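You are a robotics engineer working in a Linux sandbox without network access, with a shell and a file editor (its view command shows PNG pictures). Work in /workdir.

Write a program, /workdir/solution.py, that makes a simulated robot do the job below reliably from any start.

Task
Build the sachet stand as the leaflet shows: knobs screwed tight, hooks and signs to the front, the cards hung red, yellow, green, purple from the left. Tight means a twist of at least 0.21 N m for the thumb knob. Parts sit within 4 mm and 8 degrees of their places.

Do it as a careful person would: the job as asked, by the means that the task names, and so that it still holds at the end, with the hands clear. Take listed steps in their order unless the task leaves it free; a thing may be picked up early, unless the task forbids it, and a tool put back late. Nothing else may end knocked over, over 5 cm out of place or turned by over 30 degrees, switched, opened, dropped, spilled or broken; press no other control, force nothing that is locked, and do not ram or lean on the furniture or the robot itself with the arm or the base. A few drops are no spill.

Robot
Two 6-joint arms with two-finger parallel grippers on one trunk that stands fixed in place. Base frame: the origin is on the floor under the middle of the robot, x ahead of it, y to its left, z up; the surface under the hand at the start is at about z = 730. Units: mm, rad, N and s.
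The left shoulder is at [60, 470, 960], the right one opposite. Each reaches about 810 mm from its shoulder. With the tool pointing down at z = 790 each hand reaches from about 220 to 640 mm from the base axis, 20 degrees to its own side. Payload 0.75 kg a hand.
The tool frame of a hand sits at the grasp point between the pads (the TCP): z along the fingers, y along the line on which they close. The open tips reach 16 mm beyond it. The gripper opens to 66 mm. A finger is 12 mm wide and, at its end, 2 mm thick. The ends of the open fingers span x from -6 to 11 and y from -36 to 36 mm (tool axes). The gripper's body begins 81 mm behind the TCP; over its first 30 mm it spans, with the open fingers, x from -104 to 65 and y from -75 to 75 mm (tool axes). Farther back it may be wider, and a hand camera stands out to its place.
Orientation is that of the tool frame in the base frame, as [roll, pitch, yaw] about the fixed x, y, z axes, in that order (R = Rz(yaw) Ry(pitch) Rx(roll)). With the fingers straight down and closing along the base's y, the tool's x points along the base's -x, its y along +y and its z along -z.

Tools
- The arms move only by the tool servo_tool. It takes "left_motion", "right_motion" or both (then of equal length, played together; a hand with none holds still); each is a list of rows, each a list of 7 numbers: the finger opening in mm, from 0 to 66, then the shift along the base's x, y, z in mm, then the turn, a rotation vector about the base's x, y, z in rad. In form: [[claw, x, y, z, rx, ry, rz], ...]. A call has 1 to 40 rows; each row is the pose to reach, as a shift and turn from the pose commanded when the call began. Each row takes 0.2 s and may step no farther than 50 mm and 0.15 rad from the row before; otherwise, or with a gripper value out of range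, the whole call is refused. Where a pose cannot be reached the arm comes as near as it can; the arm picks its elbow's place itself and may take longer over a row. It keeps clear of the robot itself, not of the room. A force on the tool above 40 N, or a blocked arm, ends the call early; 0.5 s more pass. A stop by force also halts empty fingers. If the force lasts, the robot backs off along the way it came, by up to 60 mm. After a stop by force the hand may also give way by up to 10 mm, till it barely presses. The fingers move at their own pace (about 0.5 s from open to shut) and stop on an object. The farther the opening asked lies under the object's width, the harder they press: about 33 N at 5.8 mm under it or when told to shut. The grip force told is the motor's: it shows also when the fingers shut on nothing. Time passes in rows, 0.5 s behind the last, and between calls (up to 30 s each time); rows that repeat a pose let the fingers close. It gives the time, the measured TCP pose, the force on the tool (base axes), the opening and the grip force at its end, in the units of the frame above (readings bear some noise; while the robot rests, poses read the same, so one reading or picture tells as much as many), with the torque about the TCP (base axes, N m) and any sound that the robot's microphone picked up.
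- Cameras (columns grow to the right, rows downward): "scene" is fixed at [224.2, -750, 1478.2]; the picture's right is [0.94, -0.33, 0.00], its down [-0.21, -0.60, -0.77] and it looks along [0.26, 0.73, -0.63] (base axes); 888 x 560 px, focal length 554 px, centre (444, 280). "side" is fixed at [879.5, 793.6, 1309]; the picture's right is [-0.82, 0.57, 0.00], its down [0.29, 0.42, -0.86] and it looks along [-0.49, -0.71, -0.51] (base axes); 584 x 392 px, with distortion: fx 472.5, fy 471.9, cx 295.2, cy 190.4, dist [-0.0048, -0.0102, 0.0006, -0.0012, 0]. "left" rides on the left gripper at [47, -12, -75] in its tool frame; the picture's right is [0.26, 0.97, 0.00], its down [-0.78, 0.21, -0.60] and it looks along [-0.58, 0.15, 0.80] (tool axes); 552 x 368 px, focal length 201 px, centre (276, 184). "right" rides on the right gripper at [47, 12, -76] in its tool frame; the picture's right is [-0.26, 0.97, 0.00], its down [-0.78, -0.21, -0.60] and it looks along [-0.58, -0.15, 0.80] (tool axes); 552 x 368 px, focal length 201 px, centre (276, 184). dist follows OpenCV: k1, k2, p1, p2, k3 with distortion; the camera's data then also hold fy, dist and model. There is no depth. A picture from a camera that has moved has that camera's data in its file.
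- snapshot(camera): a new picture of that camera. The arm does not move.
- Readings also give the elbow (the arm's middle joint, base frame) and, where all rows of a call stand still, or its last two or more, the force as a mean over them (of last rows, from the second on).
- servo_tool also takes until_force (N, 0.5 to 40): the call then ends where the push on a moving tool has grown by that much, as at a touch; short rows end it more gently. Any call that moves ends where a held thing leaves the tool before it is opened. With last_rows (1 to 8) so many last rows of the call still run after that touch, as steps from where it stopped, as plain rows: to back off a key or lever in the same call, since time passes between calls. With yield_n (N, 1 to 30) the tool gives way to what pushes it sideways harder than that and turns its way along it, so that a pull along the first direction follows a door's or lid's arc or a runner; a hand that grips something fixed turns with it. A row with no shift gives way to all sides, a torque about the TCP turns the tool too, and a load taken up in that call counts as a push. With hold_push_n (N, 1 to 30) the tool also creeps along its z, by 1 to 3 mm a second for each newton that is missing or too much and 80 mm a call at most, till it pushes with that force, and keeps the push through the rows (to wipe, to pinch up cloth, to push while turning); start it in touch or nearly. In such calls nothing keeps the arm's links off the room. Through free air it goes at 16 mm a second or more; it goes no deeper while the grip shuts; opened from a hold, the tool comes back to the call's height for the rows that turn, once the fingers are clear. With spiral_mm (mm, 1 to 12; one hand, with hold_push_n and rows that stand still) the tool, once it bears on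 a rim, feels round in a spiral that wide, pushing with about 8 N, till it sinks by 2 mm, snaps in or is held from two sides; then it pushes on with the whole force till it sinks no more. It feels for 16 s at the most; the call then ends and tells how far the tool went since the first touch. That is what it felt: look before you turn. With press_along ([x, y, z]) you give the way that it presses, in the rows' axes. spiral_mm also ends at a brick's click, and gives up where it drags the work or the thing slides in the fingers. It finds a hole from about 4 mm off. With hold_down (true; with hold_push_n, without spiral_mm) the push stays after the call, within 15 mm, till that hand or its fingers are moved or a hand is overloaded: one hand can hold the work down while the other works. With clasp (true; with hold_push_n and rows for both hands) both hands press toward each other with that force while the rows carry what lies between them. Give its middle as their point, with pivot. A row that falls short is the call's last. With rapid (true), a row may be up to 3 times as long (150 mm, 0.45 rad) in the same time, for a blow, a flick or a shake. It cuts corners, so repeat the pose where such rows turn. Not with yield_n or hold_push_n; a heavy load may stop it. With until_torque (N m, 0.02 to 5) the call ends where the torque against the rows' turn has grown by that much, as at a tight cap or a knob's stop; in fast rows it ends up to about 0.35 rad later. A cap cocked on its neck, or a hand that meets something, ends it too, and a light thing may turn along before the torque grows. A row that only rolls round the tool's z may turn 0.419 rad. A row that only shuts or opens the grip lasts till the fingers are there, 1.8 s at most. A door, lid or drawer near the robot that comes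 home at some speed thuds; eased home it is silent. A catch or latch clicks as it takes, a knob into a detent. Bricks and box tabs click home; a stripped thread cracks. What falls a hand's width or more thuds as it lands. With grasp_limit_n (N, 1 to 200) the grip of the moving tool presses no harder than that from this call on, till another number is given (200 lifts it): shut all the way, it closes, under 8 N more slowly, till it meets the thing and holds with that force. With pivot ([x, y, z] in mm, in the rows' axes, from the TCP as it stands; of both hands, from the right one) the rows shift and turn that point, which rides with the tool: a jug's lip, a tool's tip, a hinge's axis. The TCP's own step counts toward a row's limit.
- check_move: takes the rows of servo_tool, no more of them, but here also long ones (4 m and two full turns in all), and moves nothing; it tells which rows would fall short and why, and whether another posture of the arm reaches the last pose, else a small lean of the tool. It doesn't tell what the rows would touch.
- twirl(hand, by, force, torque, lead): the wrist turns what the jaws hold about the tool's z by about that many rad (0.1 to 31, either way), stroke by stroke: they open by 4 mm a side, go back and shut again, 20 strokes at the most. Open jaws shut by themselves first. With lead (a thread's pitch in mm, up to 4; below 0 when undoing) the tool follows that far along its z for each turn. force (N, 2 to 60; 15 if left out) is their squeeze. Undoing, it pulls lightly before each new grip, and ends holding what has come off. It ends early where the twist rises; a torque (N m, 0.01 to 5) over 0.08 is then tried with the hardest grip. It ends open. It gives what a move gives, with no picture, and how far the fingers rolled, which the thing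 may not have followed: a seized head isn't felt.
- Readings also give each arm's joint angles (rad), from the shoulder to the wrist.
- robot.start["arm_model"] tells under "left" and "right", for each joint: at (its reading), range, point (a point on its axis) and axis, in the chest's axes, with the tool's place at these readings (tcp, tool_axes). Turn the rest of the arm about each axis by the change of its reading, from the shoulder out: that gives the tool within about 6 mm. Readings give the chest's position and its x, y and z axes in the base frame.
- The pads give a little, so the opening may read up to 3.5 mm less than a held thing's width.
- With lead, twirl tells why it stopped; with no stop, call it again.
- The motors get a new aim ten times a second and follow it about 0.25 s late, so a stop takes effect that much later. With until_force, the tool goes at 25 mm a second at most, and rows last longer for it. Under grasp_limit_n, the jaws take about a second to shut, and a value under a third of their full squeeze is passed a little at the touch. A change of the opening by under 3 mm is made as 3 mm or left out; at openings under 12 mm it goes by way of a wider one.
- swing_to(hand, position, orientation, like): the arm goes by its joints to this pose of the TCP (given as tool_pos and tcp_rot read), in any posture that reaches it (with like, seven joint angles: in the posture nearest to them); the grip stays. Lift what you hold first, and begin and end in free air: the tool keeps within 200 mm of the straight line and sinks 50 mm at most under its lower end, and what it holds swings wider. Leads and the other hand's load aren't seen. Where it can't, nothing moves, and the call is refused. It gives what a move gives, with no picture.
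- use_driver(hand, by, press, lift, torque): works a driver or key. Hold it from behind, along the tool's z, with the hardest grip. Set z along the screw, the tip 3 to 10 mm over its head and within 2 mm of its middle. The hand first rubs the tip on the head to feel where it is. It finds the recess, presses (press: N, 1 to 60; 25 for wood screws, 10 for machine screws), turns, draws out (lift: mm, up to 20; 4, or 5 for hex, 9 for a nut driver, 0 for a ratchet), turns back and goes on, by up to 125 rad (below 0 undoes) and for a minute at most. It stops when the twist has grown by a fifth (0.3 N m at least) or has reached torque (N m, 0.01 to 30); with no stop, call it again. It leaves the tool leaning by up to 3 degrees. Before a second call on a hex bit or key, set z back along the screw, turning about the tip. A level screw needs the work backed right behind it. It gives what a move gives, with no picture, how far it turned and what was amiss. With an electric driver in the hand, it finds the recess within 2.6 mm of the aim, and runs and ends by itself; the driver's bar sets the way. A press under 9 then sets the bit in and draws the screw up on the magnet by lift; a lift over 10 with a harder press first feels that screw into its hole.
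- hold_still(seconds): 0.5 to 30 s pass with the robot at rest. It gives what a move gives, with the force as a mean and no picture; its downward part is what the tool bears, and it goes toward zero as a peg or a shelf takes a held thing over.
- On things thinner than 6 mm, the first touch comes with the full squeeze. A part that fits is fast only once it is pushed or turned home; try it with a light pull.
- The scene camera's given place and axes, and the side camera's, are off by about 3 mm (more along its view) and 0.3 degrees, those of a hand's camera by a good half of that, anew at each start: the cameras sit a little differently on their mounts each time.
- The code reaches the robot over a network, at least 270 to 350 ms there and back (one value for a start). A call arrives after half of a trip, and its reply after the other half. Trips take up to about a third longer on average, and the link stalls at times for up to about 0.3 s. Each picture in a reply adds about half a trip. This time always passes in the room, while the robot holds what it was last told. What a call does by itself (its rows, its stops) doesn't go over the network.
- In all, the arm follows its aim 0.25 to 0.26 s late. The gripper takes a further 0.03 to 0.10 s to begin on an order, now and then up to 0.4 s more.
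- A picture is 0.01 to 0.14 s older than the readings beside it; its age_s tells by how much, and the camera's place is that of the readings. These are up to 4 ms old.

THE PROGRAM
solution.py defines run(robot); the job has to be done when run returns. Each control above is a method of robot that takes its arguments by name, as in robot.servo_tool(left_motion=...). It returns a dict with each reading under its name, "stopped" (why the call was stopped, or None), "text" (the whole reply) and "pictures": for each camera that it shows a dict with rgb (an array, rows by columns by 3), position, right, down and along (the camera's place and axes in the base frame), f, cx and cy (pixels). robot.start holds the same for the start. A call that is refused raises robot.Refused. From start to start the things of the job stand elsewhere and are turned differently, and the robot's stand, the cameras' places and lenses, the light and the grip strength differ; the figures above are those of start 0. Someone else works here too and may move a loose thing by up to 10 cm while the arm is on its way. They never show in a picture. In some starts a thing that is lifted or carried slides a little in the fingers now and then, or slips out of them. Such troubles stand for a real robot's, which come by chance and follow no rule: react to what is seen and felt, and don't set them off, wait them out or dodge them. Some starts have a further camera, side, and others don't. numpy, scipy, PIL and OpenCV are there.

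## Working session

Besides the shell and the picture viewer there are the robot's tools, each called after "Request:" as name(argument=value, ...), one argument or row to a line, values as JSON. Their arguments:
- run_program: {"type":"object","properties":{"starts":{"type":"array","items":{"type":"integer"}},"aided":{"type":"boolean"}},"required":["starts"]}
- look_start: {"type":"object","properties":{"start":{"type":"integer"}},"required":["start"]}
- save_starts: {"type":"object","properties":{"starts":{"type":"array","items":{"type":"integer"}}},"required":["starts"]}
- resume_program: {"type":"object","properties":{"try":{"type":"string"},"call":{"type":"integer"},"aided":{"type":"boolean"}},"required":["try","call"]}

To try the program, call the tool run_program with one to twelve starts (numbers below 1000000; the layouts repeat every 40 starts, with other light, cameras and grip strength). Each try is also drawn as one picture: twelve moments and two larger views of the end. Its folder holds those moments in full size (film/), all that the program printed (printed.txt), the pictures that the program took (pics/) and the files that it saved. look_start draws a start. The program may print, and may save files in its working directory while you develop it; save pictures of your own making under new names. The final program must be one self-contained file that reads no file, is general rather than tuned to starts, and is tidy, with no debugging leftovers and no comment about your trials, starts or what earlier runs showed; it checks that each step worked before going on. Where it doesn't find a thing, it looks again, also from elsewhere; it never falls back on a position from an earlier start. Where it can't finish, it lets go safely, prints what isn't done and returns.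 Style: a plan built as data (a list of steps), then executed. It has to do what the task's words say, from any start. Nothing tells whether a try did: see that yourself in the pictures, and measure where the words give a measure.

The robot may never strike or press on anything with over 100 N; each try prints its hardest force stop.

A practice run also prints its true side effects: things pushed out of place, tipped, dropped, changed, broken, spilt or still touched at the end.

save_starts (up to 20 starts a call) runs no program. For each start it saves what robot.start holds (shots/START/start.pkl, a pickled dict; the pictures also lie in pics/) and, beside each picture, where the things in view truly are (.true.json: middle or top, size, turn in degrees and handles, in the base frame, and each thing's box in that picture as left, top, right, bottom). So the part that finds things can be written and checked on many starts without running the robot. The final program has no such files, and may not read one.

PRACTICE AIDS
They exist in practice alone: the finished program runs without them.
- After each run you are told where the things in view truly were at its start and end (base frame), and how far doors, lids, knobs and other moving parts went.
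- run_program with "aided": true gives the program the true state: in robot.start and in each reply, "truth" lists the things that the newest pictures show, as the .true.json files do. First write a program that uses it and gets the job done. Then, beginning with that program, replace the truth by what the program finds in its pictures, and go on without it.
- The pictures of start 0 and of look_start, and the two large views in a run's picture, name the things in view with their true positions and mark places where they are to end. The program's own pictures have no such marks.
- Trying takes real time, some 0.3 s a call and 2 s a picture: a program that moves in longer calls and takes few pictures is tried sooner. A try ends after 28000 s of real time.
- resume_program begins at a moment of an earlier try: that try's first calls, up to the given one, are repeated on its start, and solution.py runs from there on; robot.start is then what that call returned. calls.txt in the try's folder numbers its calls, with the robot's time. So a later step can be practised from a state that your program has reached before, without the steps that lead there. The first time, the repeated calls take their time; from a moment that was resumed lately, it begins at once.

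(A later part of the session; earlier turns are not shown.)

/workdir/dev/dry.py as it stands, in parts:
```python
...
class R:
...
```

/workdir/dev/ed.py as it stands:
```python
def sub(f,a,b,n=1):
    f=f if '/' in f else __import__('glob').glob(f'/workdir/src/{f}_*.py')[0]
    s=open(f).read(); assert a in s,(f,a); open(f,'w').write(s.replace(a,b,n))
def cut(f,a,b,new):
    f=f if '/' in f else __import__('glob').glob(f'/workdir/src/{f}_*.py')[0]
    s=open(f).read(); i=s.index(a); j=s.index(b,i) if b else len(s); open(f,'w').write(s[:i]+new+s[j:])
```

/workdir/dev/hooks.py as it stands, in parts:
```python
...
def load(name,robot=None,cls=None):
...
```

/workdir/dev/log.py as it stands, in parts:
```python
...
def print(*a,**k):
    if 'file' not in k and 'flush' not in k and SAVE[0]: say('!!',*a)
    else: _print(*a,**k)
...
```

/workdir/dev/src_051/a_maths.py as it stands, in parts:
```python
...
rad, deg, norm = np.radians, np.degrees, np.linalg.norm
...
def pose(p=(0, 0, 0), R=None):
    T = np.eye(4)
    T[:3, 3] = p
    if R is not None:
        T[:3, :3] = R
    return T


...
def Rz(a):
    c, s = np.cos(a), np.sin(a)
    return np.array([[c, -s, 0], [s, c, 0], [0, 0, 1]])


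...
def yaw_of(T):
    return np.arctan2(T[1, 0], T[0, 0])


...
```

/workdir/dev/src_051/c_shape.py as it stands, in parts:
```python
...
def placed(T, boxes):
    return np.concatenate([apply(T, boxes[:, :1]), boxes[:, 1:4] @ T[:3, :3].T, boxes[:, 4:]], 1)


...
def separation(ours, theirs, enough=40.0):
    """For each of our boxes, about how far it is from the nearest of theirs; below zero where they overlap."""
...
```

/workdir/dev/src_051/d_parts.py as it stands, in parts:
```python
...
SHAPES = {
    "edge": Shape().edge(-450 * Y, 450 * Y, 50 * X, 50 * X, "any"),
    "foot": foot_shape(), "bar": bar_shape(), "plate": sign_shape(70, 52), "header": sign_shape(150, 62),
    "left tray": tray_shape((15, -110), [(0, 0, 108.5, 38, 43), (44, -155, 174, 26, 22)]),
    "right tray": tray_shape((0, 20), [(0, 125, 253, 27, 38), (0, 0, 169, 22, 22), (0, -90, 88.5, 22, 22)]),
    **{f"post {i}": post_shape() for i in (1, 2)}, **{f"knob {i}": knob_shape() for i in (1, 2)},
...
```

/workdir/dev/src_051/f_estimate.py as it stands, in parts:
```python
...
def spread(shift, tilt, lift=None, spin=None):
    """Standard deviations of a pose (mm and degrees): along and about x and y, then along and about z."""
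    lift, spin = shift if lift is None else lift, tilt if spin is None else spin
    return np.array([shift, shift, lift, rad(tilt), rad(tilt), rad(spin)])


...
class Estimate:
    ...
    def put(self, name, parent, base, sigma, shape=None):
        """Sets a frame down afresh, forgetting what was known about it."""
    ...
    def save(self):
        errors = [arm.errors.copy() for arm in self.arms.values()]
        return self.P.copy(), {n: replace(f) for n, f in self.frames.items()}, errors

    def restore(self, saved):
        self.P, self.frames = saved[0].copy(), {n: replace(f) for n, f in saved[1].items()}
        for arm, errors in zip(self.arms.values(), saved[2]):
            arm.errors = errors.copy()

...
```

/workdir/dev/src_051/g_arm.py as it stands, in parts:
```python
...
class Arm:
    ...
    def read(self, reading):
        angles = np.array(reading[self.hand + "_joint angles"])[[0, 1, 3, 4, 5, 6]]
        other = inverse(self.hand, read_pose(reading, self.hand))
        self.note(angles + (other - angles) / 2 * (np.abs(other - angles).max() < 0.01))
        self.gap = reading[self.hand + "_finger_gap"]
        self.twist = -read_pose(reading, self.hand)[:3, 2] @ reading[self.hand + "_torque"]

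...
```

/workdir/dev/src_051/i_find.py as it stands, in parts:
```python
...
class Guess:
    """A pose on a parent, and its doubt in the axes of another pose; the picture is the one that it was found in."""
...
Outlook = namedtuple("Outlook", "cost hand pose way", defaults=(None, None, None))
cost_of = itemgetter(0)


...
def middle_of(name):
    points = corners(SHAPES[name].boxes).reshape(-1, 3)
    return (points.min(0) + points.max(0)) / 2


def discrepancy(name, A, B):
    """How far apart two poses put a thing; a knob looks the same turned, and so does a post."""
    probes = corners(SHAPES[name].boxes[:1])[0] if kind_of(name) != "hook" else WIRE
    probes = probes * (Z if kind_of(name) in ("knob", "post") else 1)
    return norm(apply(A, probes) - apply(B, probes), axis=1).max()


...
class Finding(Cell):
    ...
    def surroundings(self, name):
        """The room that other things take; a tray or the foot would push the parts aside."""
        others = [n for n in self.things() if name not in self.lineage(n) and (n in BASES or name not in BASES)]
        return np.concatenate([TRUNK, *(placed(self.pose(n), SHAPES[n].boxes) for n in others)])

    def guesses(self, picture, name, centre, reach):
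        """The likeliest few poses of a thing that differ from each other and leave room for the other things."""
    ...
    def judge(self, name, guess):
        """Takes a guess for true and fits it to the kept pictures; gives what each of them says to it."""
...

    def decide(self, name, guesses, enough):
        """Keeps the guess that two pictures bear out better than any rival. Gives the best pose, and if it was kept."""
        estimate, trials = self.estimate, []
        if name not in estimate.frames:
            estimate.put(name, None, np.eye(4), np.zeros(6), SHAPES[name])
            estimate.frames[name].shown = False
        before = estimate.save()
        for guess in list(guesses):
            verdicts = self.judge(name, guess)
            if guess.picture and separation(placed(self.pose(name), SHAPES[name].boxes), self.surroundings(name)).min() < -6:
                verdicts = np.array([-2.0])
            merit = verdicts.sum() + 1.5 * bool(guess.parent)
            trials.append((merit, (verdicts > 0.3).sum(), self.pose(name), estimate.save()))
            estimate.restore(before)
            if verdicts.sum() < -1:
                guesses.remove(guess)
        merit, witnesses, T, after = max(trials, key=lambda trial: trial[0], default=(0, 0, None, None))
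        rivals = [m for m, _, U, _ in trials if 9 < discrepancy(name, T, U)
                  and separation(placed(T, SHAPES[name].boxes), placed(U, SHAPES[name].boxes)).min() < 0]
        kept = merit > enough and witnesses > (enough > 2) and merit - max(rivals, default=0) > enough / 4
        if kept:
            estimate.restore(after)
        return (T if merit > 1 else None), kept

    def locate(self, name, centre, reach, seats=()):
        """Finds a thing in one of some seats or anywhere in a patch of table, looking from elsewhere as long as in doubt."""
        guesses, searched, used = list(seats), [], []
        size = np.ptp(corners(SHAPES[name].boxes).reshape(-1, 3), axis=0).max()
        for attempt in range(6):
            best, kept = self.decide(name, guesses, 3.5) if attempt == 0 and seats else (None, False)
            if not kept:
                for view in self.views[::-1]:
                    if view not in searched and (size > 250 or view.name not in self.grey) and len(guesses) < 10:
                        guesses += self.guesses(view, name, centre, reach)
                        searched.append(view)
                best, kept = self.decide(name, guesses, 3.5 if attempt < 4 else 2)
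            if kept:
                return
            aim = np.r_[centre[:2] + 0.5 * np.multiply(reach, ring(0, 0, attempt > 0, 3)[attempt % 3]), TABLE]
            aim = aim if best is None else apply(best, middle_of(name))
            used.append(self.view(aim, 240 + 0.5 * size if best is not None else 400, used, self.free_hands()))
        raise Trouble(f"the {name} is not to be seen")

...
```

View /workdir/v/a.png

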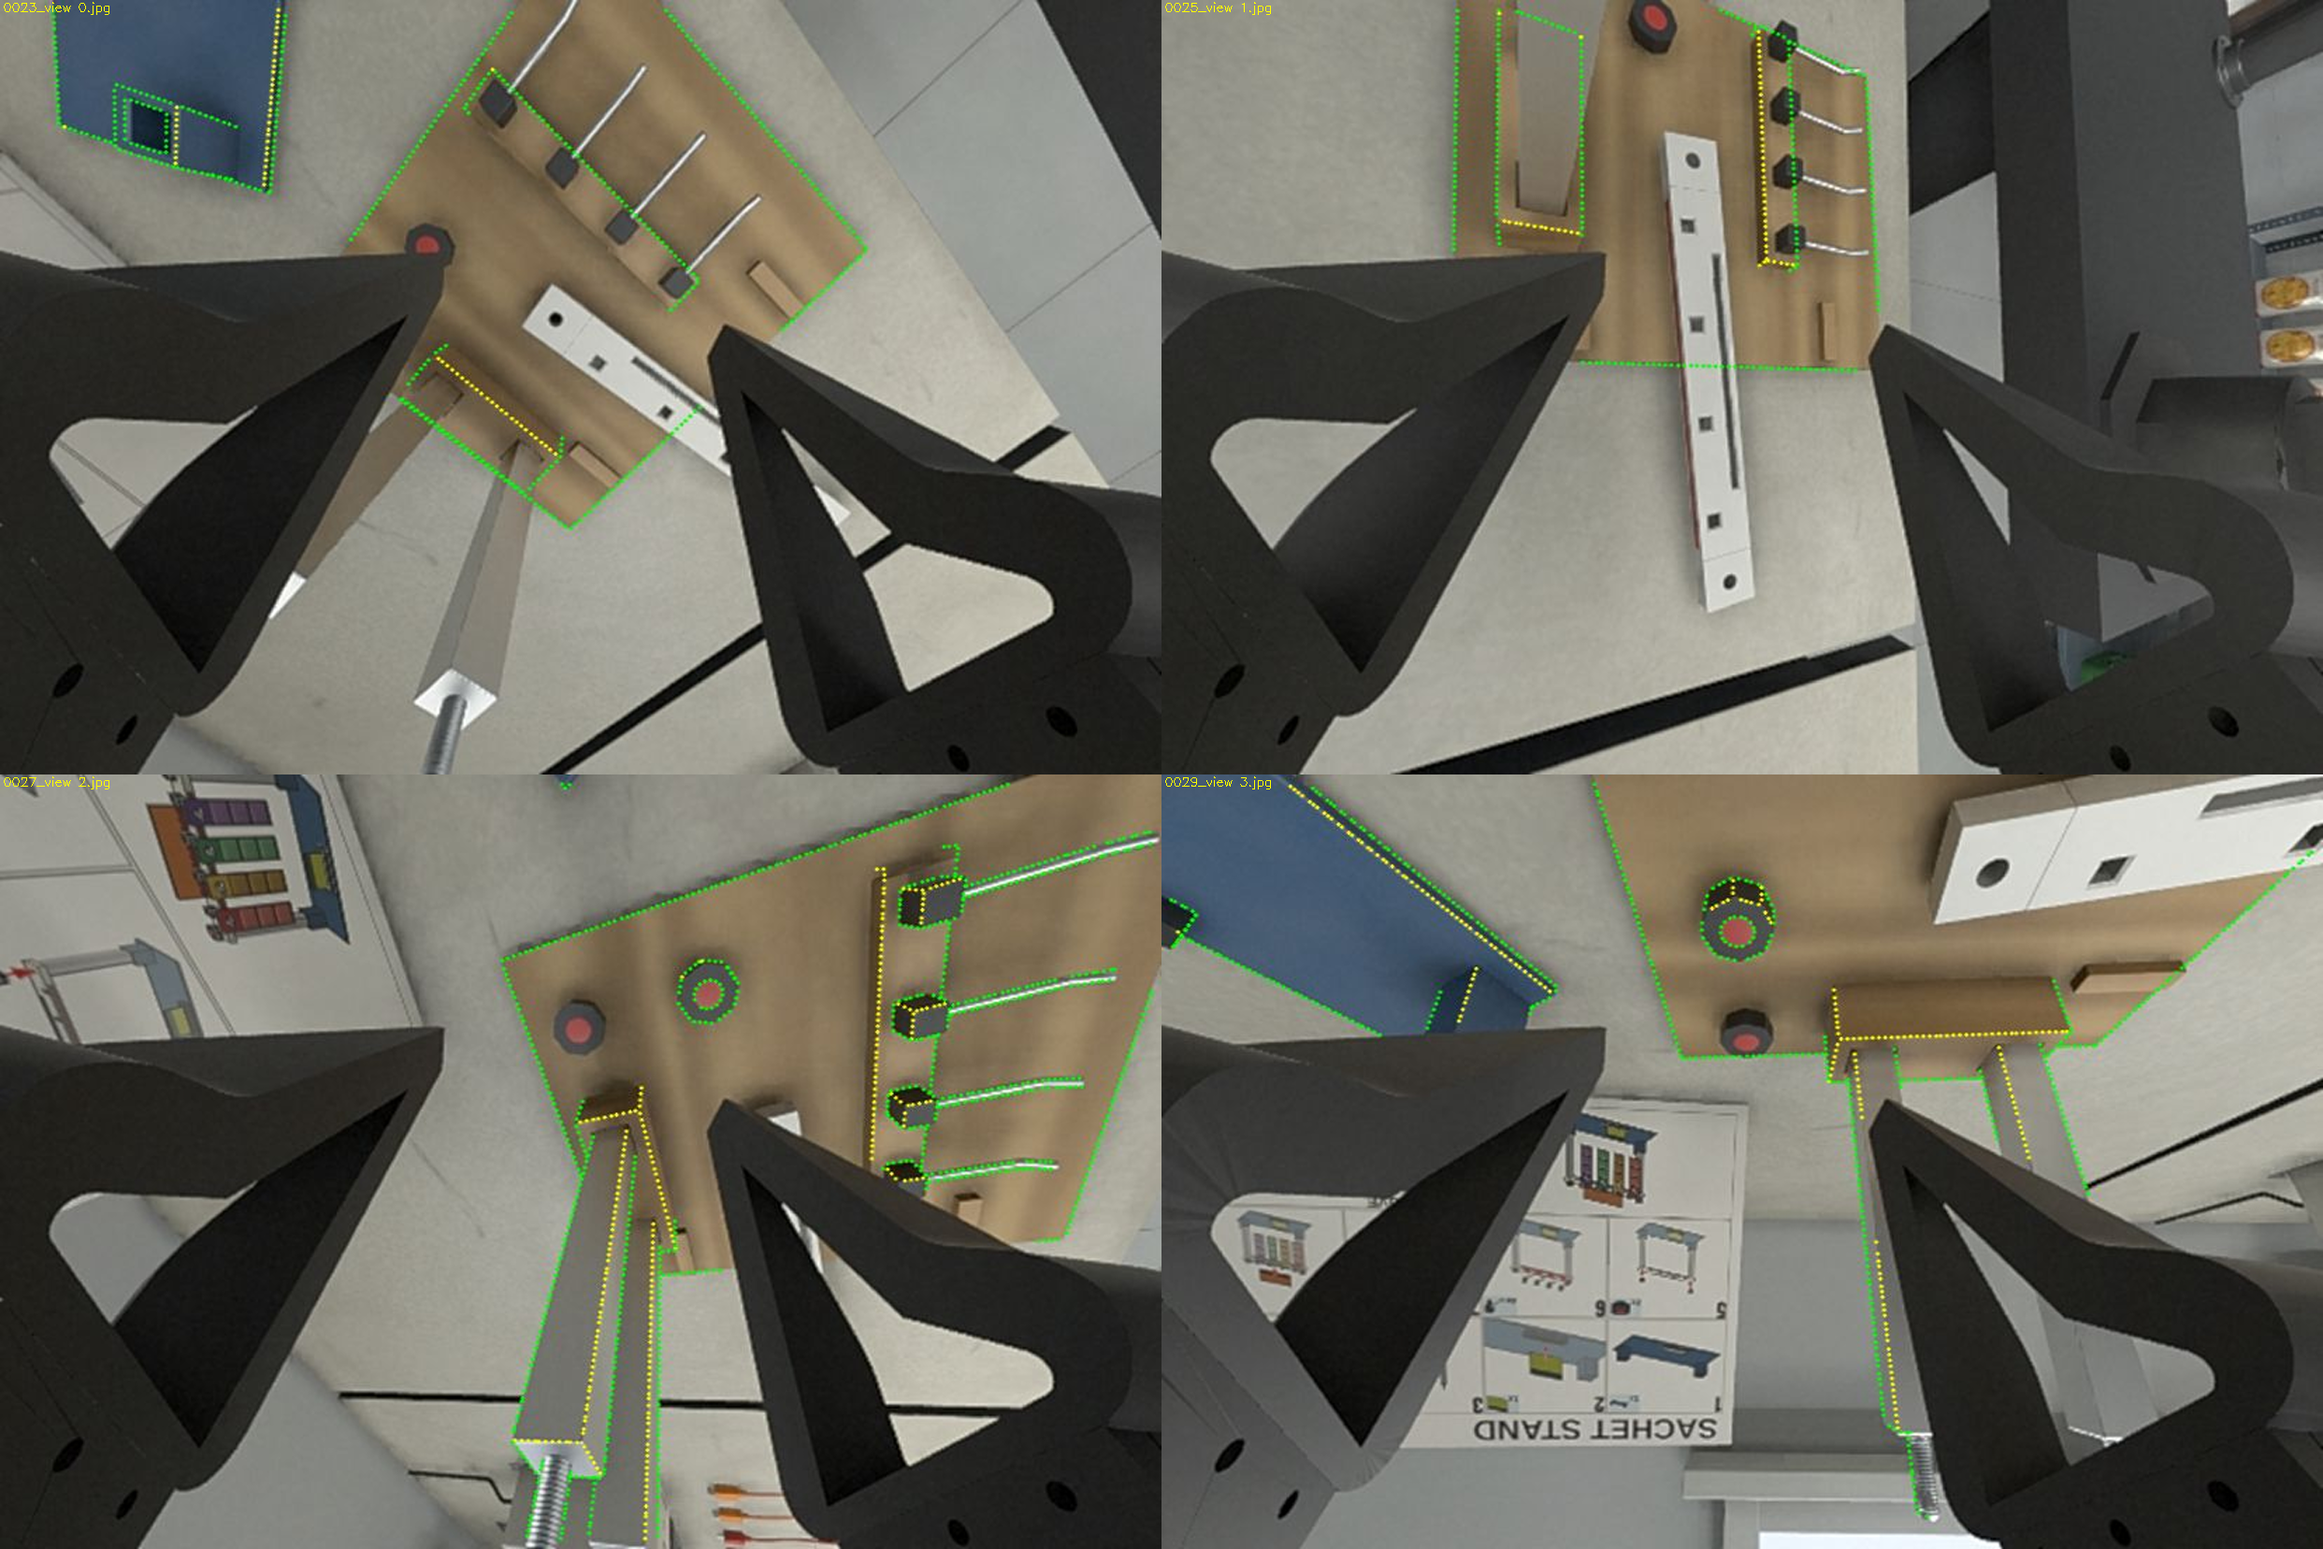

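```bash
cd /workdir; cat dev/t95.py; cat dev/base.py | cut -c1-240 | head -90; cat src/n_bar.py
```

```text
import sys; sys.argv=['x']
exec(open('/workdir/dev/dryall.py').read().split("if __name__")[0])
def mk(f,n):
    r=R(); r.start=pickle.load(open(f'/workdir/shots/{n}/start.pkl','rb')); c=load(f,r,D2); c.rows=0; c.note=[]; c.costs=[]; return c
VERB[0]=True
c=mk('/workdir/runs/050_start95/s10.pkl',15)
D2.fingers=lambda s,hand,opening,**k: (setattr(s.arms[hand],'opening',opening),setattr(s.arms[hand],'gap',opening or (20 if not s.errand else KINDS[kind_of(s.errand.name)].grips[s.errand.grip].width)),s.arms[hand].gap)[-1]
t=time.time(); print(c.station,c.foot_state(),c.displaced(),c.awkwardness(np.array([c.station,c.foot_state()])),c.least_awkwardness(),c.edge)
c.bring_foot(); print(c.foot_state(),time.time()-t)
c.tighten(LEFT); print(c.note)
VERB[0]=False
for ang in (47,-47,25,-25,80):
    c=mk('/workdir/runs/050_start92/s11.pkl',12); t=time.time()
    ins=D2.insert; n=[0]
    def bad(s,hand,seat):
        if s.errand.name and n[0]<2:
            if n[0]==0:
                ins(s,hand,seat); s.slide(hand,shifted(s.arms[hand].true_pose(),40*Z)); f=s.estimate.frames[s.errand.name]; f.base=f.base@pose((0,0,14))@pose(R=Rx(rad(-ang)))@pose((0,0,-14))
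            n[0]+=1; s.note.append('FAIL@%s%d'%(seat.on,seat.place[0,3])); raise Trouble('test')
        s.note.append('in@%s%d'%(seat.on,seat.place[0,3])); ins(s,hand,seat)
    D2.insert=bad
    sd=Job.set_down
    D2.set_down=lambda s,h,seat:(s.note.append('down%s'%deg(rotvec(Rz(-yaw_of(seat.place))@seat.place[:3,:3])).round()),sd(s,h,seat))
    for k in range(5):
        try: c.fit_hook(3); c.note.append('DONE'); break
        except Trouble as e: c.note.append('[%s]'%e)
    D2.insert=ins
    print(ang,'%.0fs'%(time.time()-t),' '.join(c.note))
import pickle,sys,json,time,glob,os
def _src(*names): return ''.join(open(f'/workdir/src/{n}.py').read() for n in names)
exec(compile(_src('a_maths','c_shape','e_picture','f_estimate'),'core','exec'))
np.set_printoptions(precision=2,suppress=True,linewidth=170)
def campose(p): return pose(p['position'],Rotation.from_matrix(np.array([p['right'],p['down'],p['along']]).T).as_matrix())
def rectify(pic,T,z,x0,x1,y0,y1,k):
    xs,ys=np.meshgrid(np.arange(x0,x1,1/k),np.arange(y1,y0,-1/k)); P=np.dstack([xs,ys,xs*0+z])
    return sample(pic.rgb,pic.project(apply(T,P)))
def truth(n):
    T={}
    for c in ('scene',):
        for t in json.load(open(f'/workdir/shots/{n}/pics/000_{c}.true.json'))['things']: T.setdefault(t['name'],[]).append(t)
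    return T
def overlay(E,pic,names,step=None,k=2,gain=1.3):
    im=np.clip(255*(pic.rgb[:,:,::-1]/255.)**(1/gain),0,255).astype('uint8'); im=cv2.resize(im,None,fx=k,fy=k,interpolation=cv2.INTER_CUBIC)
    eye=inv(E.pose(pic.name,step))
    for n in names:
        s=E.sighting(pic,n,step)
        for (u,v),o in zip(pic.project(apply(eye@E.pose(n,step),s.points)),s.outline):
            cv2.circle(im,(int(round(((u+.5)*k-.5)*16)),int(round(((v+.5)*k-.5)*16))),int(8*min(k,1.6)),(0,255,0) if o else (0,255,255),-1,cv2.LINE_AA,4)
    return im
def grid(ims,cols,out):
    h=max(i.shape[0] for i in ims); w=max(i.shape[1] for i in ims); M=np.zeros((-(-len(ims)//cols)*h,cols*w,3),np.uint8)
    for k,i in enumerate(ims): M[k//cols*h:k//cols*h+i.shape[0],k%cols*w:k%cols*w+i.shape[1]]=i
    cv2.imwrite(out,M)
def label(im,t): cv2.putText(im,t,(3,14),0,0.5,(0,255,255),1); return im
FING=[[(x,y,z) for x,y,z in [(-3,0,16),(10,0,16),(-3,3,16),(10,3,16),(-24,4,-56),(-24,22,-56),(19,4,-40),(20,20,-40),(21,24,-62),(21,4,-62)]],
 [(x,y,z) for x,z in [(18,-40),(27,-46),(31,-52),(31.5,-57),(28,-61),(20,-62)] for y in (4,23)],
 [(x,y,z) for x in (-22,21.5) for y in (4,25) for z in (-58,-78)]]
def fingermask(pic,mount,gap):
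    for s in (-1,1):
        for hull in FING:
            P=(np.array(hull,float)+[0,gap/2,0])*[1,s,1]
            px=pic.project(apply(inv(mount),P)); cv2.fillConvexPoly(pic.blocked,cv2.convexHull(np.clip(px,-9e3,9e3).astype(np.int32)),1)
    pic.blocked=cv2.dilate(pic.blocked,np.ones((7,7),np.uint8))
def rpose(r,h): return pose(r[h+'_tool_pos'],Rotation.from_euler('xyz',r[h+'_tcp_rot']).as_matrix())


# ---------------------------------------------------------------- the cross bar

STUD_LENGTH = STUD_TOP - POST_LENGTH
POSTS = ("post 1", "post 2")


class Studs(Seat):
    """The bar's seat on the two studs as they stand; the hole that is its leading corner lies right over its stud."""

    def frame(self, estimate):
        foot = estimate.pose("foot")
        tops = sorted((apply(estimate.relative(post, "foot"), (0, 0, STUD_TOP)) for post in POSTS), key=lambda p: p[0])
        R = Rz(np.arctan2(*(tops[1] - tops[0])[1::-1]))
        return foot @ pose(np.r_[tops[int(self.corner[0] > 0)][:2], self.place[2, 3]] - R @ self.corner, R)


def stud_seat(x, tilt=2.5):
    return Studs("foot", pose((0, SOCKETS[0][1], 8 + POST_LENGTH)), STUD_LENGTH, (x, 0, 0), (tilt, 0), rub=(6, 6), dip=4,
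                 play=(2, 0.3, 0.3, 0.6), skill="lay_bar")


class BarWork(Ways):
    def lay_bar(self, hand, seat):
        """Threads the bar on the nearer stud, then on the other, and lowers it. The camera sees it pivot in the fingers."""
        ends = sorted((x for x, _ in SOCKETS), key=lambda x: abs(self.pads_on("bar")[0, 3] + 15 - x))
        self.travel(hand, self.tool_for(hand, seat.frame(self.estimate) @ stud_seat(ends[0]).approach(18)))
        for attempt in range(9):
            threaded = [x for x in ends if self.sunk(hand, stud_seat(x)) > 4.5]
            if len(threaded) == 2:
                self.press_in(hand, stud_seat(ends[0], 0), STUD_LENGTH)
                self.watch(hand, ["foot"])
                if min(self.sunk(hand, stud_seat(x)) for x in ends) > STUD_LENGTH - 5:
                    return self.rest(hand)
                continue
            seat = stud_seat(-threaded[0], -3.5) if threaded else stud_seat(ends[0])
            free = [post for post in POSTS if all(self.estimate.relative(post, "foot")[0, 3] * x < 0 for x in threaded)]
            if attempt:
                self.slide(hand, self.tool_for(hand, seat.frame(self.estimate) @ seat.approach(8)), 4)
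            self.hover(hand, seat, 4, ["foot", "plate", *free])
            self.feel_in(hand, seat)
            self.watch(hand, ["foot"], ("scene",))
        raise Trouble("the bar does not go onto the studs")
```

```bash
cd /workdir; cat src/j_hands.py
```

```text
# ---------------------------------------------------------------- taking hold and letting go

PAD, STANDOFF = np.array([2.5, 0, 5.0]), 27.0


def grip_at(point, closing, approach):
    """The tool's pose in a thing's frame, with the middle of the pads at that point."""
    y, z = unit(closing), unit(approach)
    R = np.c_[np.cross(y, z), y, z]
    return pose(point - R @ PAD, R)


def backed(T, distance):
    return T @ pose((0, 0, -distance))


class Hands(Survey):
    def near(self, name, radius=260):
        """The things around one thing, itself first."""
        middle = self.pose(name)[:3, 3]
        return [name] + [n for n in self.things() if n != name and norm(self.pose(n)[:2, 3] - middle[:2]) < radius]

    def standing_off(self, hand, name, T, distance):
        """Readings up to that far back from a tool pose, as the arm's length and the room allow."""
        arm, obstacles = self.arms[hand], self.obstacles(hand, [name, OTHER[hand]])
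        for far in np.arange(distance, STANDOFF, -9):
            q = arm.solve(within_reach(hand, backed(T, far)))
            if joint_room(q) > 0.02 and self.clearance(hand, [q], obstacles, arm.opening)[0] > 6:
                return q
        return arm.solve(backed(T, STANDOFF))

    def reach_for(self, hand, name, grip, opening):
        """Brings the open fingers round a thing."""
        arm = self.arms[hand]
        arm.opening = opening
        self.travel(hand, arm.pose_at(self.standing_off(hand, name, self.pose(name) @ grip, 2 * STANDOFF)))
        picture = self.snap(hand)
        self.roll_call(picture)
        self.verify([picture], name, self.near(name), spread(10, 2, 1, 6))
        self.slide(hand, backed(self.pose(name) @ grip, STANDOFF))
        self.look(hand, self.near(name))
        self.settle(hand, backed(self.pose(name) @ grip, STANDOFF), tolerance(2, 5, 2, axis=arm.true_pose()[:3, 2]), PAD, 2)
        self.slide(hand, self.pose(name) @ grip, 8)
        if self.settle(hand, self.pose(name) @ grip, tolerance(1.3, 1.5, 2, axis=arm.true_pose()[:3, 2]), PAD, 3) > 4:
            raise Lost(name, "keeps the fingers off")

    def back_off(self, hand, name):
        """Draws the open fingers straight back from a thing, and then a little farther."""
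        start = self.arms[hand].true_pose()
        path = self.line(hand, backed(start, STANDOFF), 9)
        self.follow(hand, path + list(np.linspace(path[-1], self.standing_off(hand, name, start, 1.8 * STANDOFF), 3)[1:]))

    def take(self, hand, name, grip):
        """Closes the fingers on a thing; from then on it rides with the tool, flat between the pads."""
        arm, estimate = self.arms[hand], self.estimate
        self.reach_for(hand, name, grip.skew @ grip.pose, grip.opening)
        if not max(grip.width - 3.6, 0.4 * grip.width) < self.fingers(hand, 0) < grip.width + 2.5:
            raise Lost(name, "is not between the fingers")
        estimate.frames[name].base = estimate.frames[name].base @ grip.skew
        estimate.attach(name, arm.tool)
        arm.held, arm.grasp = name, arm.gap
        self.align_with_pads(hand, grip.pose)
        arm.taken = estimate.relative(name, arm.tool)

    def align_with_pads(self, hand, grip):
        arm, estimate = self.arms[hand], self.estimate
        name, pads = arm.held, pose(PAD)
        estimate.loosen(name, [0.5, 3, 0.5, rad(5), rad(1.2), rad(5)], grip @ pads)
        for _ in range(2):
            off = inv(pads) @ estimate.relative(name, arm.tool) @ grip @ pads
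            A = np.zeros((6, len(estimate.P)))
            A[:, estimate.frames[name].columns] = adjoint(inv(grip @ pads))
            estimate.observe(A[1::2], -np.r_[off[:3, 3], rotvec(off[:3, :3])][1::2], [0.25, rad(0.7), rad(0.7)])

    def tool_for(self, hand, T):
        """The tool's pose at which the held thing has this pose."""
        arm = self.arms[hand]
        return T @ inv(self.estimate.relative(arm.held, arm.tool))
```

```bash
cd /workdir/dev; cat > t92.py <<'E'
import sys; sys.argv=['x']
exec(open('/workdir/dev/dryall.py').read().split("if __name__")[0])
import glob
def mk(f,n):
    r=R(); r.start=pickle.load(open(f'/workdir/shots/{n}/start.pkl','rb')); c=load(f,r,Job); return c
for f in sorted(glob.glob('/workdir/runs/04[5-9]_*/s02.pkl')+glob.glob('/workdir/runs/050_*/s02.pkl')):
    try: c=mk(f,12)
    except Exception as e: print(f,'ERR',e); continue
    T=c.pose('bar'); out=[]
    for turn_ in (0,np.pi):
        b=c.estimate.save()
        v=c.judge('bar',Guess(None,T@pose(R=Rz(turn_)),spread(2,2,2,1),pose(middle_of('bar')),None)); out.append(v)
        c.estimate.restore(b)
    print(f[14:26],'yaw %.0f'%deg(yaw_of(T)),len(c.views),out[0].round(1),out[1].round(1),'%.1f %.1f'%(out[0].sum(),out[1].sum()))
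E
python3 t92.py 2>&1 | tail -40; grep -n "def load\|def dump" -A14 hooks.py | cut -c1-200 | head -50
```

```text
045_start72/ yaw 5 0 [] [] 0.0 0.0
046_start40/ yaw 179 0 [] [] 0.0 0.0
046_start41/ yaw 173 0 [] [] 0.0 0.0
046_start42/ yaw 158 0 [] [] 0.0 0.0
046_start50/ yaw 3 0 [] [] 0.0 0.0
046_start53/ yaw 3 0 [] [] 0.0 0.0
046_start55/ yaw 2 0 [] [] 0.0 0.0
046_start56/ yaw -23 0 [] [] 0.0 0.0
046_start57/ yaw -0 0 [] [] 0.0 0.0
046_start58/ yaw -18 0 [] [] 0.0 0.0
046_start59/ yaw -2 0 [] [] 0.0 0.0
046_start60/ yaw 94 0 [] [] 0.0 0.0
046_start61/ yaw 9 0 [] [] 0.0 0.0
047_start63/ yaw -16 0 [] [] 0.0 0.0
047_start64/ yaw -3 0 [] [] 0.0 0.0
047_start65/ yaw -164 0 [] [] 0.0 0.0
047_start66/ yaw -75 0 [] [] 0.0 0.0
047_start67/ yaw -8 0 [] [] 0.0 0.0
047_start68/ yaw -89 0 [] [] 0.0 0.0
047_start70/ yaw -150 0 [] [] 0.0 0.0
047_start71/ yaw 17 0 [] [] 0.0 0.0
047_start73/ yaw -171 0 [] [] 0.0 0.0
047_start74/ yaw -10 0 [] [] 0.0 0.0
048_start75/ yaw 9 0 [] [] 0.0 0.0
048_start76/ yaw -1 0 [] [] 0.0 0.0
048_start77/ yaw 174 0 [] [] 0.0 0.0
048_start78/ yaw -5 0 [] [] 0.0 0.0
048_start79/ yaw -9 0 [] [] 0.0 0.0
048_start80/ yaw -179 0 [] [] 0.0 0.0
048_start81/ yaw 173 0 [] [] 0.0 0.0
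048_start82/ yaw 158 0 [] [] 0.0 0.0
048_start83/ yaw 6 0 [] [] 0.0 0.0
048_start84/ yaw -89 0 [] [] 0.0 0.0
050_start88/ yaw -6 0 [] [] 0.0 0.0
050_start92/ yaw -82 0 [] [] 0.0 0.0
050_start93/ yaw 3 0 [] [] 0.0 0.0
050_start94/ yaw 15 0 [] [] 0.0 0.0
050_start95/ yaw 3 0 [] [] 0.0 0.0
050_start96/ yaw -23 0 [] [] 0.0 0.0
050_start97/ yaw -1 0 [] [] 0.0 0.0
29:def dump(cell,name,**extra):
30-    robot,cell.robot=cell.robot,None
31-    shapes={n:f.shape for n,f in cell.estimate.frames.items()}
32-    for f in cell.estimate.frames.values(): f.shape=bool(f.shape)
33-    frames=cell.estimate.frames; cell.estimate.frames={n:dict(f.__dict__) for n,f in frames.items()}
34-    d=dict(cell={k:v for k,v in cell.__dict__.items() if k not in('arms','estimate','views','errand','step','placed_by','again','seats')},seats={n:(type(v).__name__,dict(v.__dict__)) for n,v in cel
35-    pickle.dump(d,open(name,'wb'))
36-    cell.estimate.frames=frames; cell.robot=robot
37-    for n,f in frames.items(): f.shape=shapes[n]
38:def load(name,robot=None,cls=None):
39-    d=pickle.load(open(name,'rb')); cls=cls or globals().get('Job',Cell); c=cls.__new__(cls); c.__dict__.update(d['cell']); c.robot=robot; c.views=[]; c.errand=None; c.step=None; c.placed_by={}; c.
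40-    E.frames={n:Frame(**{**f,'shape':SHAPES[n] if f['shape'] else None}) for n,f in d['frames'].items()}; c.arms={}
41-    for h,v in d['arms'].items():
42-        a=c.arms[h]=Arm.__new__(Arm); a.__dict__.update(v); a.estimate=E; E.arms[a.tool]=a
43-    for a in c.arms.values():
44-        if a.held and getattr(a,'taken',None) is None: a.taken=E.relative(a.held,a.tool)
45-    if 'foot' in E.frames and c.__dict__.get('station') is None: c.station=c.foot_state()
46-    CALLS[0]=d['calls']; c.extra=d; return c
47-_look,_picture=Cell.look,Cell.picture
48-def picture_(s,camera,data):
49-    p=_picture(s,camera,data); p.data={k:v for k,v in data.items()}; p.call=CALLS[0]; return p
50-def look_(s,camera,names,picture=None,**k):
51-    picture=picture or s.snap(camera); t=time.process_time(); tag='%04d_%s'%(picture.call,camera)
52-    if SAVE[0]:
```

```bash
cd /workdir/dev; sed -n 47,75p hooks.py | cut -c1-330; cat surv.py | cut -c1-260 | head -40; cat rp.py | cut -c1-200 | head -20; grep -a "decide bar" ../runs/04[5-9]*/log.txt ../runs/050*/log.txt | cut -c9-160 | tail -48
```

```text
_look,_picture=Cell.look,Cell.picture
def picture_(s,camera,data):
    p=_picture(s,camera,data); p.data={k:v for k,v in data.items()}; p.call=CALLS[0]; return p
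def look_(s,camera,names,picture=None,**k):
    picture=picture or s.snap(camera); t=time.process_time(); tag='%04d_%s'%(picture.call,camera)
    if SAVE[0]:
        os.makedirs('o',exist_ok=True)
        while os.path.exists(f'o/{tag}.pkl'): tag+='x'
        dump(s,f'o/{tag}.pkl',data={k:v for k,v in picture.data.items() if k!='rgb'},names=list(names),camera=camera,call=picture.call)
    fit=_look(s,camera,names,picture,**k)
    say('  look',camera,'z%.1f'%fit.surprise,' '.join('%s:%d/%d'%(short(n),100*fit.support[n],fit.counts[n]) for n in fit.counts if fit.counts[n]>4),'(%.1fs)'%(time.process_time()-t))
    if SAVE[0]: cv2.imwrite(f'o/{tag}.jpg',overlay(s.estimate,picture,names,k=1.5),[1,80])
    return fit
Cell.look,Cell.picture=look_,picture_
def show(T): return '(%.1f %.1f %.1f | %.1f %.1f %.1f)'%(*T[:3,3],*Rotation.from_matrix(T[:3,:3]).as_euler('xyz',degrees=True))
def from_truth(cell):
    E=cell.estimate; T=TRUTH; put=lambda n,p,b,s: E.put(n,p,b,s,SHAPES[n])
    fl=lambda t,z=TABLE: flat(*t['centre'][:2],z,rad(t['yaw']))
    put('foot',None,fl(T['sachet stand foot'][0]),spread(1,.05,.1,.6))
    P=T['square post']; L=flat(*np.mean([p['centre'][:2] for p in P],0),TABLE,rad(P[0]['yaw']))
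    put('left tray',None,L,spread(1,.05,.1,.6)); put('right tray',None,fl(T['spice header'][0]),spread(1,.05,.1,.6))
    for i,x in ((1,-35),(2,35)): put(f'post {i}','left tray',pose((x,0,8)),spread(.4,.5,.1,1))
    for i in range(4): put(f'hook {i+1}','left tray',pose((-30+48*i,-155,22),Rx(rad(3))),spread(.4,1.5,.4,2))
    for i,t in enumerate(T['thumb knob']): put(f'knob {i+1}','left tray',inv(L)@fl(t,TABLE+8),spread(1,.1,.1,2))
    t=T['cross bar'][0]; put('bar','left tray',inv(L)@fl(t,t['centre'][2]-7),spread(1,.5,.5,.6))
    put('plate','right tray',pose((0,-90,8)),spread(.4,1,.1,.5)); put('header','right tray',pose((0,0,8)),spread(.4,1,.1,.3))
    for c,x in (('green',-96),('red',-32),('purple',32),('yellow',96)): put(c+' card','right tray',pose((x,125,8)),spread(.5,1,.1,1))

_read=Arm.read
exec(open('/workdir/dev/dry.py').read())
class Off(Job):
    def show_pic(s,run,n,tag):
        f=_g.glob(f'/workdir/runs/{run:03d}_start{n}/o/{tag}*.pkl')[0]; d=pickle.load(open(f,'rb'))
        for h in HANDS: s.arms[h].note(d['arms'][h]['q']); s.arms[h].gap=d['arms'][h]['gap']
        return s.picture(d['camera'],dict(d['data'],rgb=cv2.imread(f[:-3]+'png')[:,:,::-1].copy()))
def fresh(n,cls=Off):
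    r=R(); r.start=pickle.load(open(f'/workdir/shots/{n}/start.pkl','rb')); return cls(r),r.start
def true_poses(n):
    c=dry(n); return {k:c.pose(k) for k in c.things()}
def err(c,name,tp):
    m=middle_of(name); return '%4.1f/%4.1f'%(norm((apply(c.pose(name),m)-apply(tp[name],m))[:2]),abs(deg(wrap(yaw_of(c.pose(name))-yaw_of(tp[name])))))
from core import *
import glob,re
def pic_of(c,d,f):
    x=pickle.load(open(f,'rb'))
    ps=[p for k in range(x['call']-2,x['call']+60) for p in glob.glob(f"{d}/pics/{k:03d}_{x['camera']}.json")]
    p=min(ps,key=lambda p:norm(np.array(json.load(open(p))['position'])-x['data']['position'])+1e-4*abs(int(os.path.basename(p).split('_')[0])-x['call']-x['call']/90))[:-4]+'png'
    return c.picture(x['camera'],dict(x['data'],rgb=cv2.imread(p)[:,:,::-1].copy()))
def watches(d,kind):
    """yields (call, cell before the held part's looks, pictures, held name, truth offset, ref offset)"""
    for line in open(d+'/log.txt',errors='ignore'):
        m=re.match(r'\[(\d+) .*held (.*) in tool (.*) \| .*truth d\[(.*?)\].*ref +d\[(.*?)\]',line)
        if not m or kind not in m[2]: continue
        n=int(m[1]); fs=[f for k in range(n-3,n+1) for f in sorted(glob.glob(f'{d}/o/{k:04d}_*.pkl'),key=os.path.getmtime)]
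        fs=[f for f in sorted(fs,key=os.path.getmtime) if pickle.load(open(f,'rb'))['names']==[m[2]]]
        fs=[f for f in fs if pickle.load(open(f,'rb'))['calls']==n]
        if not fs: continue
        c=load(fs[0]); yield n,c,[pic_of(c,d,f) for f in fs],m[2],np.array(m[3].split(),float),np.array(m[4].split(),float)-np.array(m[5].split(),float)
046_start50/log.txt:[1041 3041]   decide bar False 4 [-5.7] [-6.2]
046_start50/log.txt:[1044 3056]   decide bar False 4 [-6.3] [-6.7]
046_start50/log.txt:[1093 3275]   decide bar False 1 [ 4.1 -0.8 -4.1 -0.2  1.1 -0.6]
046_start50/log.txt:[1093 3275]   decide bar False 13 [ 4.1 -0.8 -4.1 -0.2  1.1 -0.6] [-3.3]
046_start50/log.txt:[1096 3294]   decide bar False 13 [-0.6  4.1 -0.8 -4.1] [-2.]
046_start50/log.txt:[1099 3308]   decide bar False 4 [-1.3] [-5.6]
046_start50/log.txt:[1102 3319]   decide bar False 4 [-6.7] [-6.8]
046_start50/log.txt:[1104 3331]   decide bar False 4 [-5.5] [-5.6]
046_start50/log.txt:[1107 3345]   decide bar False 4 [-5.1] [-5.2]
046_start53/log.txt:[29 74]   decide bar True 12 [5.3 7.4 3.5 1.1 1.2 4.6] [3.3 7.  4.8 1.  1.3 4.6]
046_start55/log.txt:[27 74]   decide bar True 12 [ 5.8  3.5  1.5 -0.   4.1  3.7] [ 2.7  5.9  1.6 -0.   4.1  3.7]
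046_start56/log.txt:[25 60]   decide bar True 12 [ 5.   3.6 -0.   3.8 -0.   3.9] [ 2.3  2.9 -0.   1.6 -0.4  1.1]
046_start57/log.txt:[36 80]   decide bar True 12 [ 5.3  6.2 -0.5  2.1  3.2  3.5] [ 5.8 -0.3  5.3  1.6  3.2  3.5]
046_start57/log.txt:[340 847]   decide bar False 1 [-0.6 -1.8]
046_start57/log.txt:[340 847]   decide bar True 12 [3.2 5.7 2.9] [3.1 5.7 2.9]
046_start58/log.txt:[25 62]   decide bar True 12 [ 3.7  4.8  2.7 -0.   3.3  2.3] [ 4.8  2.6 -0.   3.8  3.3  2.2]
046_start59/log.txt:[33 95]   decide bar True 12 [ 3.8  5.6  5.3 -0.  -0.   3.9] [ 3.8  5.6  4.9 -0.  -0.   3.7]
046_start60/log.txt:[27 60]   decide bar True 12 [ 5.8  4.6 -0.  -0.   2.5  2.1] [ 4.6  5.2 -0.  -0.   2.5  2.2]
046_start61/log.txt:[28 79]   decide bar True 12 [ 5.4 -0.   2.6 -0.   1.4  3.4] [ 4.6 -1.   2.8 -0.   1.3  3.4]
047_start63/log.txt:[25 72]   decide bar True 12 [ 5.1  6.4 -0.  -0.   0.   3.6] [ 5.   6.3 -0.  -0.   0.1  3.5]
047_start64/log.txt:[29 75]   decide bar True 12 [4.7 7.  6.2 1.7 0.7 2. ] [5.7 6.9 4.5 1.7 0.7 2. ]
047_start65/log.txt:[46 112]   decide bar True 12 [ 5.3  5.7  5.9 -0.   2.   2.9] [ 5.9  5.2  5.5 -0.   2.   2.9]
047_start66/log.txt:[29 65]   decide bar True 12 [5.9 4.6 2.7 4.3 2.9 2.1] [5.1 5.3 2.8 4.3 2.9 2.1]
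047_start67/log.txt:[25 61]   decide bar True 12 [ 6.4  5.5 -0.   3.5  1.5  1.8] [ 3.6  6.4  5.2 -0.   1.5  1.8]
047_start68/log.txt:[29 79]   decide bar True 12 [ 7.   4.  -2.9  6.   3.5  3. ] [-1.1]
047_start70/log.txt:[25 57]   decide bar True 12 [ 5.3  6.1 -0.   2.4  0.6  2.8] [ 2.7  3.4 -0.   0.3 -2.1  1.7]
047_start71/log.txt:[29 76]   decide bar True 12 [ 6.1  3.4  2.2 -0.   2.   1.3] [ 5.7  2.2  0.7 -0.   1.5  1.3]
047_start73/log.txt:[35 76]   decide bar True 12 [ 6.1  5.  -0.  -0.   4.5  4.4] [ 6.   4.9 -0.  -0.   4.5  4.4]
047_start74/log.txt:[25 63]   decide bar True 12 [ 5.   0.3 -0.   3.1  4.2  3.4] [ 3.2  4.9  0.3 -0.   4.2  3.4]
048_start75/log.txt:[25 61]   decide bar True 12 [ 3.   6.   2.6 -0.   3.9  1.7] [ 5.5  2.6 -0.   3.2  3.9  1.7]
048_start76/log.txt:[33 84]   decide bar True 12 [5.3 7.1 0.2 1.2 3.5 3.4] [5.  7.1 0.2 1.3 3.5 3.4]
048_start77/log.txt:[25 57]   decide bar True 12 [ 5.8  4.1 -0.   4.7  2.   2.9] [ 5.7  4.1 -0.   4.7  1.9  2.9]
048_start78/log.txt:[27 75]   decide bar True 12 [ 5.7  4.8  2.5 -0.   3.9  2.1] [ 4.8  5.6  2.5 -0.   3.9  2.1]
048_start79/log.txt:[25 54]   decide bar True 12 [ 4.8  0.9 -0.   1.1  3.   1.6] [ 4.7 -1.4 -0.  -1.6  2.8 -0.4]
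048_start80/log.txt:[29 66]   decide bar True 12 [5.3 3.9 2.6 5.5 1.  1.6] [4.9 2.1 1.9 0.3 1.6 0. ]
048_start81/log.txt:[25 56]   decide bar True 12 [ 5.9  4.9 -0.   2.5  2.   2.7] [ 2.2  6.   5.  -0.   2.   2.7]
048_start82/log.txt:[29 72]   decide bar True 12 [ 6.7  2.8  5.   5.7  3.  -0.2] [ 3.7  2.8  6.3  5.5  2.6 -0.1]
048_start83/log.txt:[27 65]   decide bar True 12 [ 6.3  2.2 -3.4 -0.   3.9  1.3] [ 6.2  1.8 -3.4 -0.   3.9  1.2]
048_start84/log.txt:[27 84]   decide bar True 12 [ 2.2  1.4  7.1 -0.   0.3  3.1] [ 0.2  1.2  6.6 -0.  -0.8  1.2]
050_start88/log.txt:[29 79]   decide bar True 12 [2.9 4.3 5.7 1.9 3.8 1.3] [4.2 2.6 5.7 1.8 3.8 1.4]
050_start92/log.txt:[29 76]   decide bar True 12 [ 4.9  2.5 -0.   1.4  0.3  0.6] [ 3.4 -2.4 -0.  -1.1 -1. ]
050_start93/log.txt:[27 64]   decide bar True 12 [ 5.1  3.9  2.7 -0.   4.1  2.4] [ 3.7  5.   2.6 -0.   4.1  2.4]
050_start94/log.txt:[27 62]   decide bar False 12 [ 2.   0.9  1.6 -0.   1.2  0.4] [ 2.6  0.1  2.2 -0.  -0.   0.6]
050_start94/log.txt:[29 71]   decide bar True 13 [6.3 2.2 2.1 1.9 3.8 0.3] [1.8 6.4 2.1 2.2 3.7 0.3]
050_start94/log.txt:[374 770]   decide bar True 1 [7.  3.4 1.2]
050_start95/log.txt:[29 75]   decide bar True 12 [5.9 4.2 0.8 2.  2.7 4.3] [5.8 4.  0.8 2.  2.7 4.3]
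050_start96/log.txt:[25 61]   decide bar True 12 [ 3.8  1.3 -0.   1.8 -0.2  3. ] [ 3.   1.4 -0.   2.3 -0.5  2.3]
050_start97/log.txt:[29 74]   decide bar True 12 [5.1 7.5 2.5 2.3 3.9 0.5] [ 6.4 -0.1  2.  -0.   2.  -0.1]
```

```bash
cd /workdir; cat > /tmp/e1.py <<'E'
exec(open('/workdir/dev/ed.py').read())
cut('i','    def decide(self, name, guesses, enough):','    def locate(self','''    def trial(self, name, guess):
        """Judges a guess and takes it back again. One that leaves no room for the other things counts for nothing."""
        before, verdicts = self.estimate.save(), self.judge(name, guess)
        if guess.picture and separation(placed(self.pose(name), SHAPES[name].boxes), self.surroundings(name)).min() < -6:
            verdicts = np.array([-2.0])
        trial = Trial(verdicts.sum() + 1.5 * bool(guess.parent), verdicts, guess, self.pose(name), self.estimate.save())
        self.estimate.restore(before)
        return trial

    def decide(self, name, guesses, enough):
        """Keeps the guess that two pictures bear out better than any rival. Gives the best pose, and if it was kept.

        The bar has the same outline both ways round, so its best guess is tried the other way as well.
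        """
        if name not in self.estimate.frames:
            self.estimate.put(name, None, np.eye(4), np.zeros(6), SHAPES[name])
            self.estimate.frames[name].shown = False
        if not guesses:
            return None, False
        trials = [self.trial(name, guess) for guess in guesses]
        guesses[:] = [trial.guess for trial in trials if trial.verdicts.sum() >= -1]
        if name == "bar":
            guess = max(trials, key=merit_of).guess
            trials.append(self.trial(name, replace(guess, base=guess.base @ pose(R=Rz(np.pi)))))
        merit, verdicts, _, T, after = max(trials, key=merit_of)
        rivals = [rival.merit for rival in trials if 9 < discrepancy(name, T, rival.pose)
                  and separation(placed(T, SHAPES[name].boxes), placed(rival.pose, SHAPES[name].boxes)).min() < 0]
        kept = merit > enough and (verdicts > 0.3).sum() > (enough > 2) and merit - max(rivals, default=0) > enough / 4
        if kept:
            self.estimate.restore(after)
        return (T if merit > 1 else None), kept

''')
sub('i','''cost_of = itemgetter(0)
''','''Trial = namedtuple("Trial", "merit verdicts guess pose state")
cost_of = merit_of = itemgetter(0)
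''')
E
cp -r src dev/src_051b; python3 /tmp/e1.py; head -30 src/a_maths.py; grep -n "def save" -A14 src/f_estimate.py; cat dev/ed.py
```

```text
"""Builds the sachet stand with both arms, guided by the hand cameras."""
from collections import namedtuple
from contextlib import suppress
from dataclasses import dataclass, field, replace
from itertools import product, takewhile
from operator import itemgetter

import cv2
import numpy as np
from scipy.sparse.csgraph import dijkstra
from scipy.spatial.transform import Rotation

rad, deg, norm = np.radians, np.degrees, np.linalg.norm
X, Y, Z = np.eye(3)
HANDS = ("left", "right")
OTHER = {"left": "right", "right": "left"}
TABLE = 730.0


# ---------------------------------------------------------------- rigid motions

def pose(p=(0, 0, 0), R=None):
    T = np.eye(4)
    T[:3, 3] = p
    if R is not None:
        T[:3, :3] = R
    return T


def skew(w):
155:    def save(self):
156-        errors = [arm.errors.copy() for arm in self.arms.values()]
157-        return self.P.copy(), {n: replace(f) for n, f in self.frames.items()}, errors
158-
159-    def restore(self, saved):
160-        self.P, self.frames = saved[0].copy(), {n: replace(f) for n, f in saved[1].items()}
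161-        for arm, errors in zip(self.arms.values(), saved[2]):
162-            arm.errors = errors.copy()
163-
164-    def accept(self, fit):
165-        for frame in self.frames.values():
166-            frame.base = frame.base @ pose(fit.step[frame.columns][:3], turn(fit.step[frame.columns][3:]))
167-        for arm in self.arms.values():
168-            arm.errors += fit.step[arm.columns]
169-        self.P = self.P - fit.shrink
def sub(f,a,b,n=1):
    f=f if '/' in f else __import__('glob').glob(f'/workdir/src/{f}_*.py')[0]
    s=open(f).read(); assert a in s,(f,a); open(f,'w').write(s.replace(a,b,n))
def cut(f,a,b,new):
    f=f if '/' in f else __import__('glob').glob(f'/workdir/src/{f}_*.py')[0]
    s=open(f).read(); i=s.index(a); j=s.index(b,i) if b else len(s); open(f,'w').write(s[:i]+new+s[j:])
```

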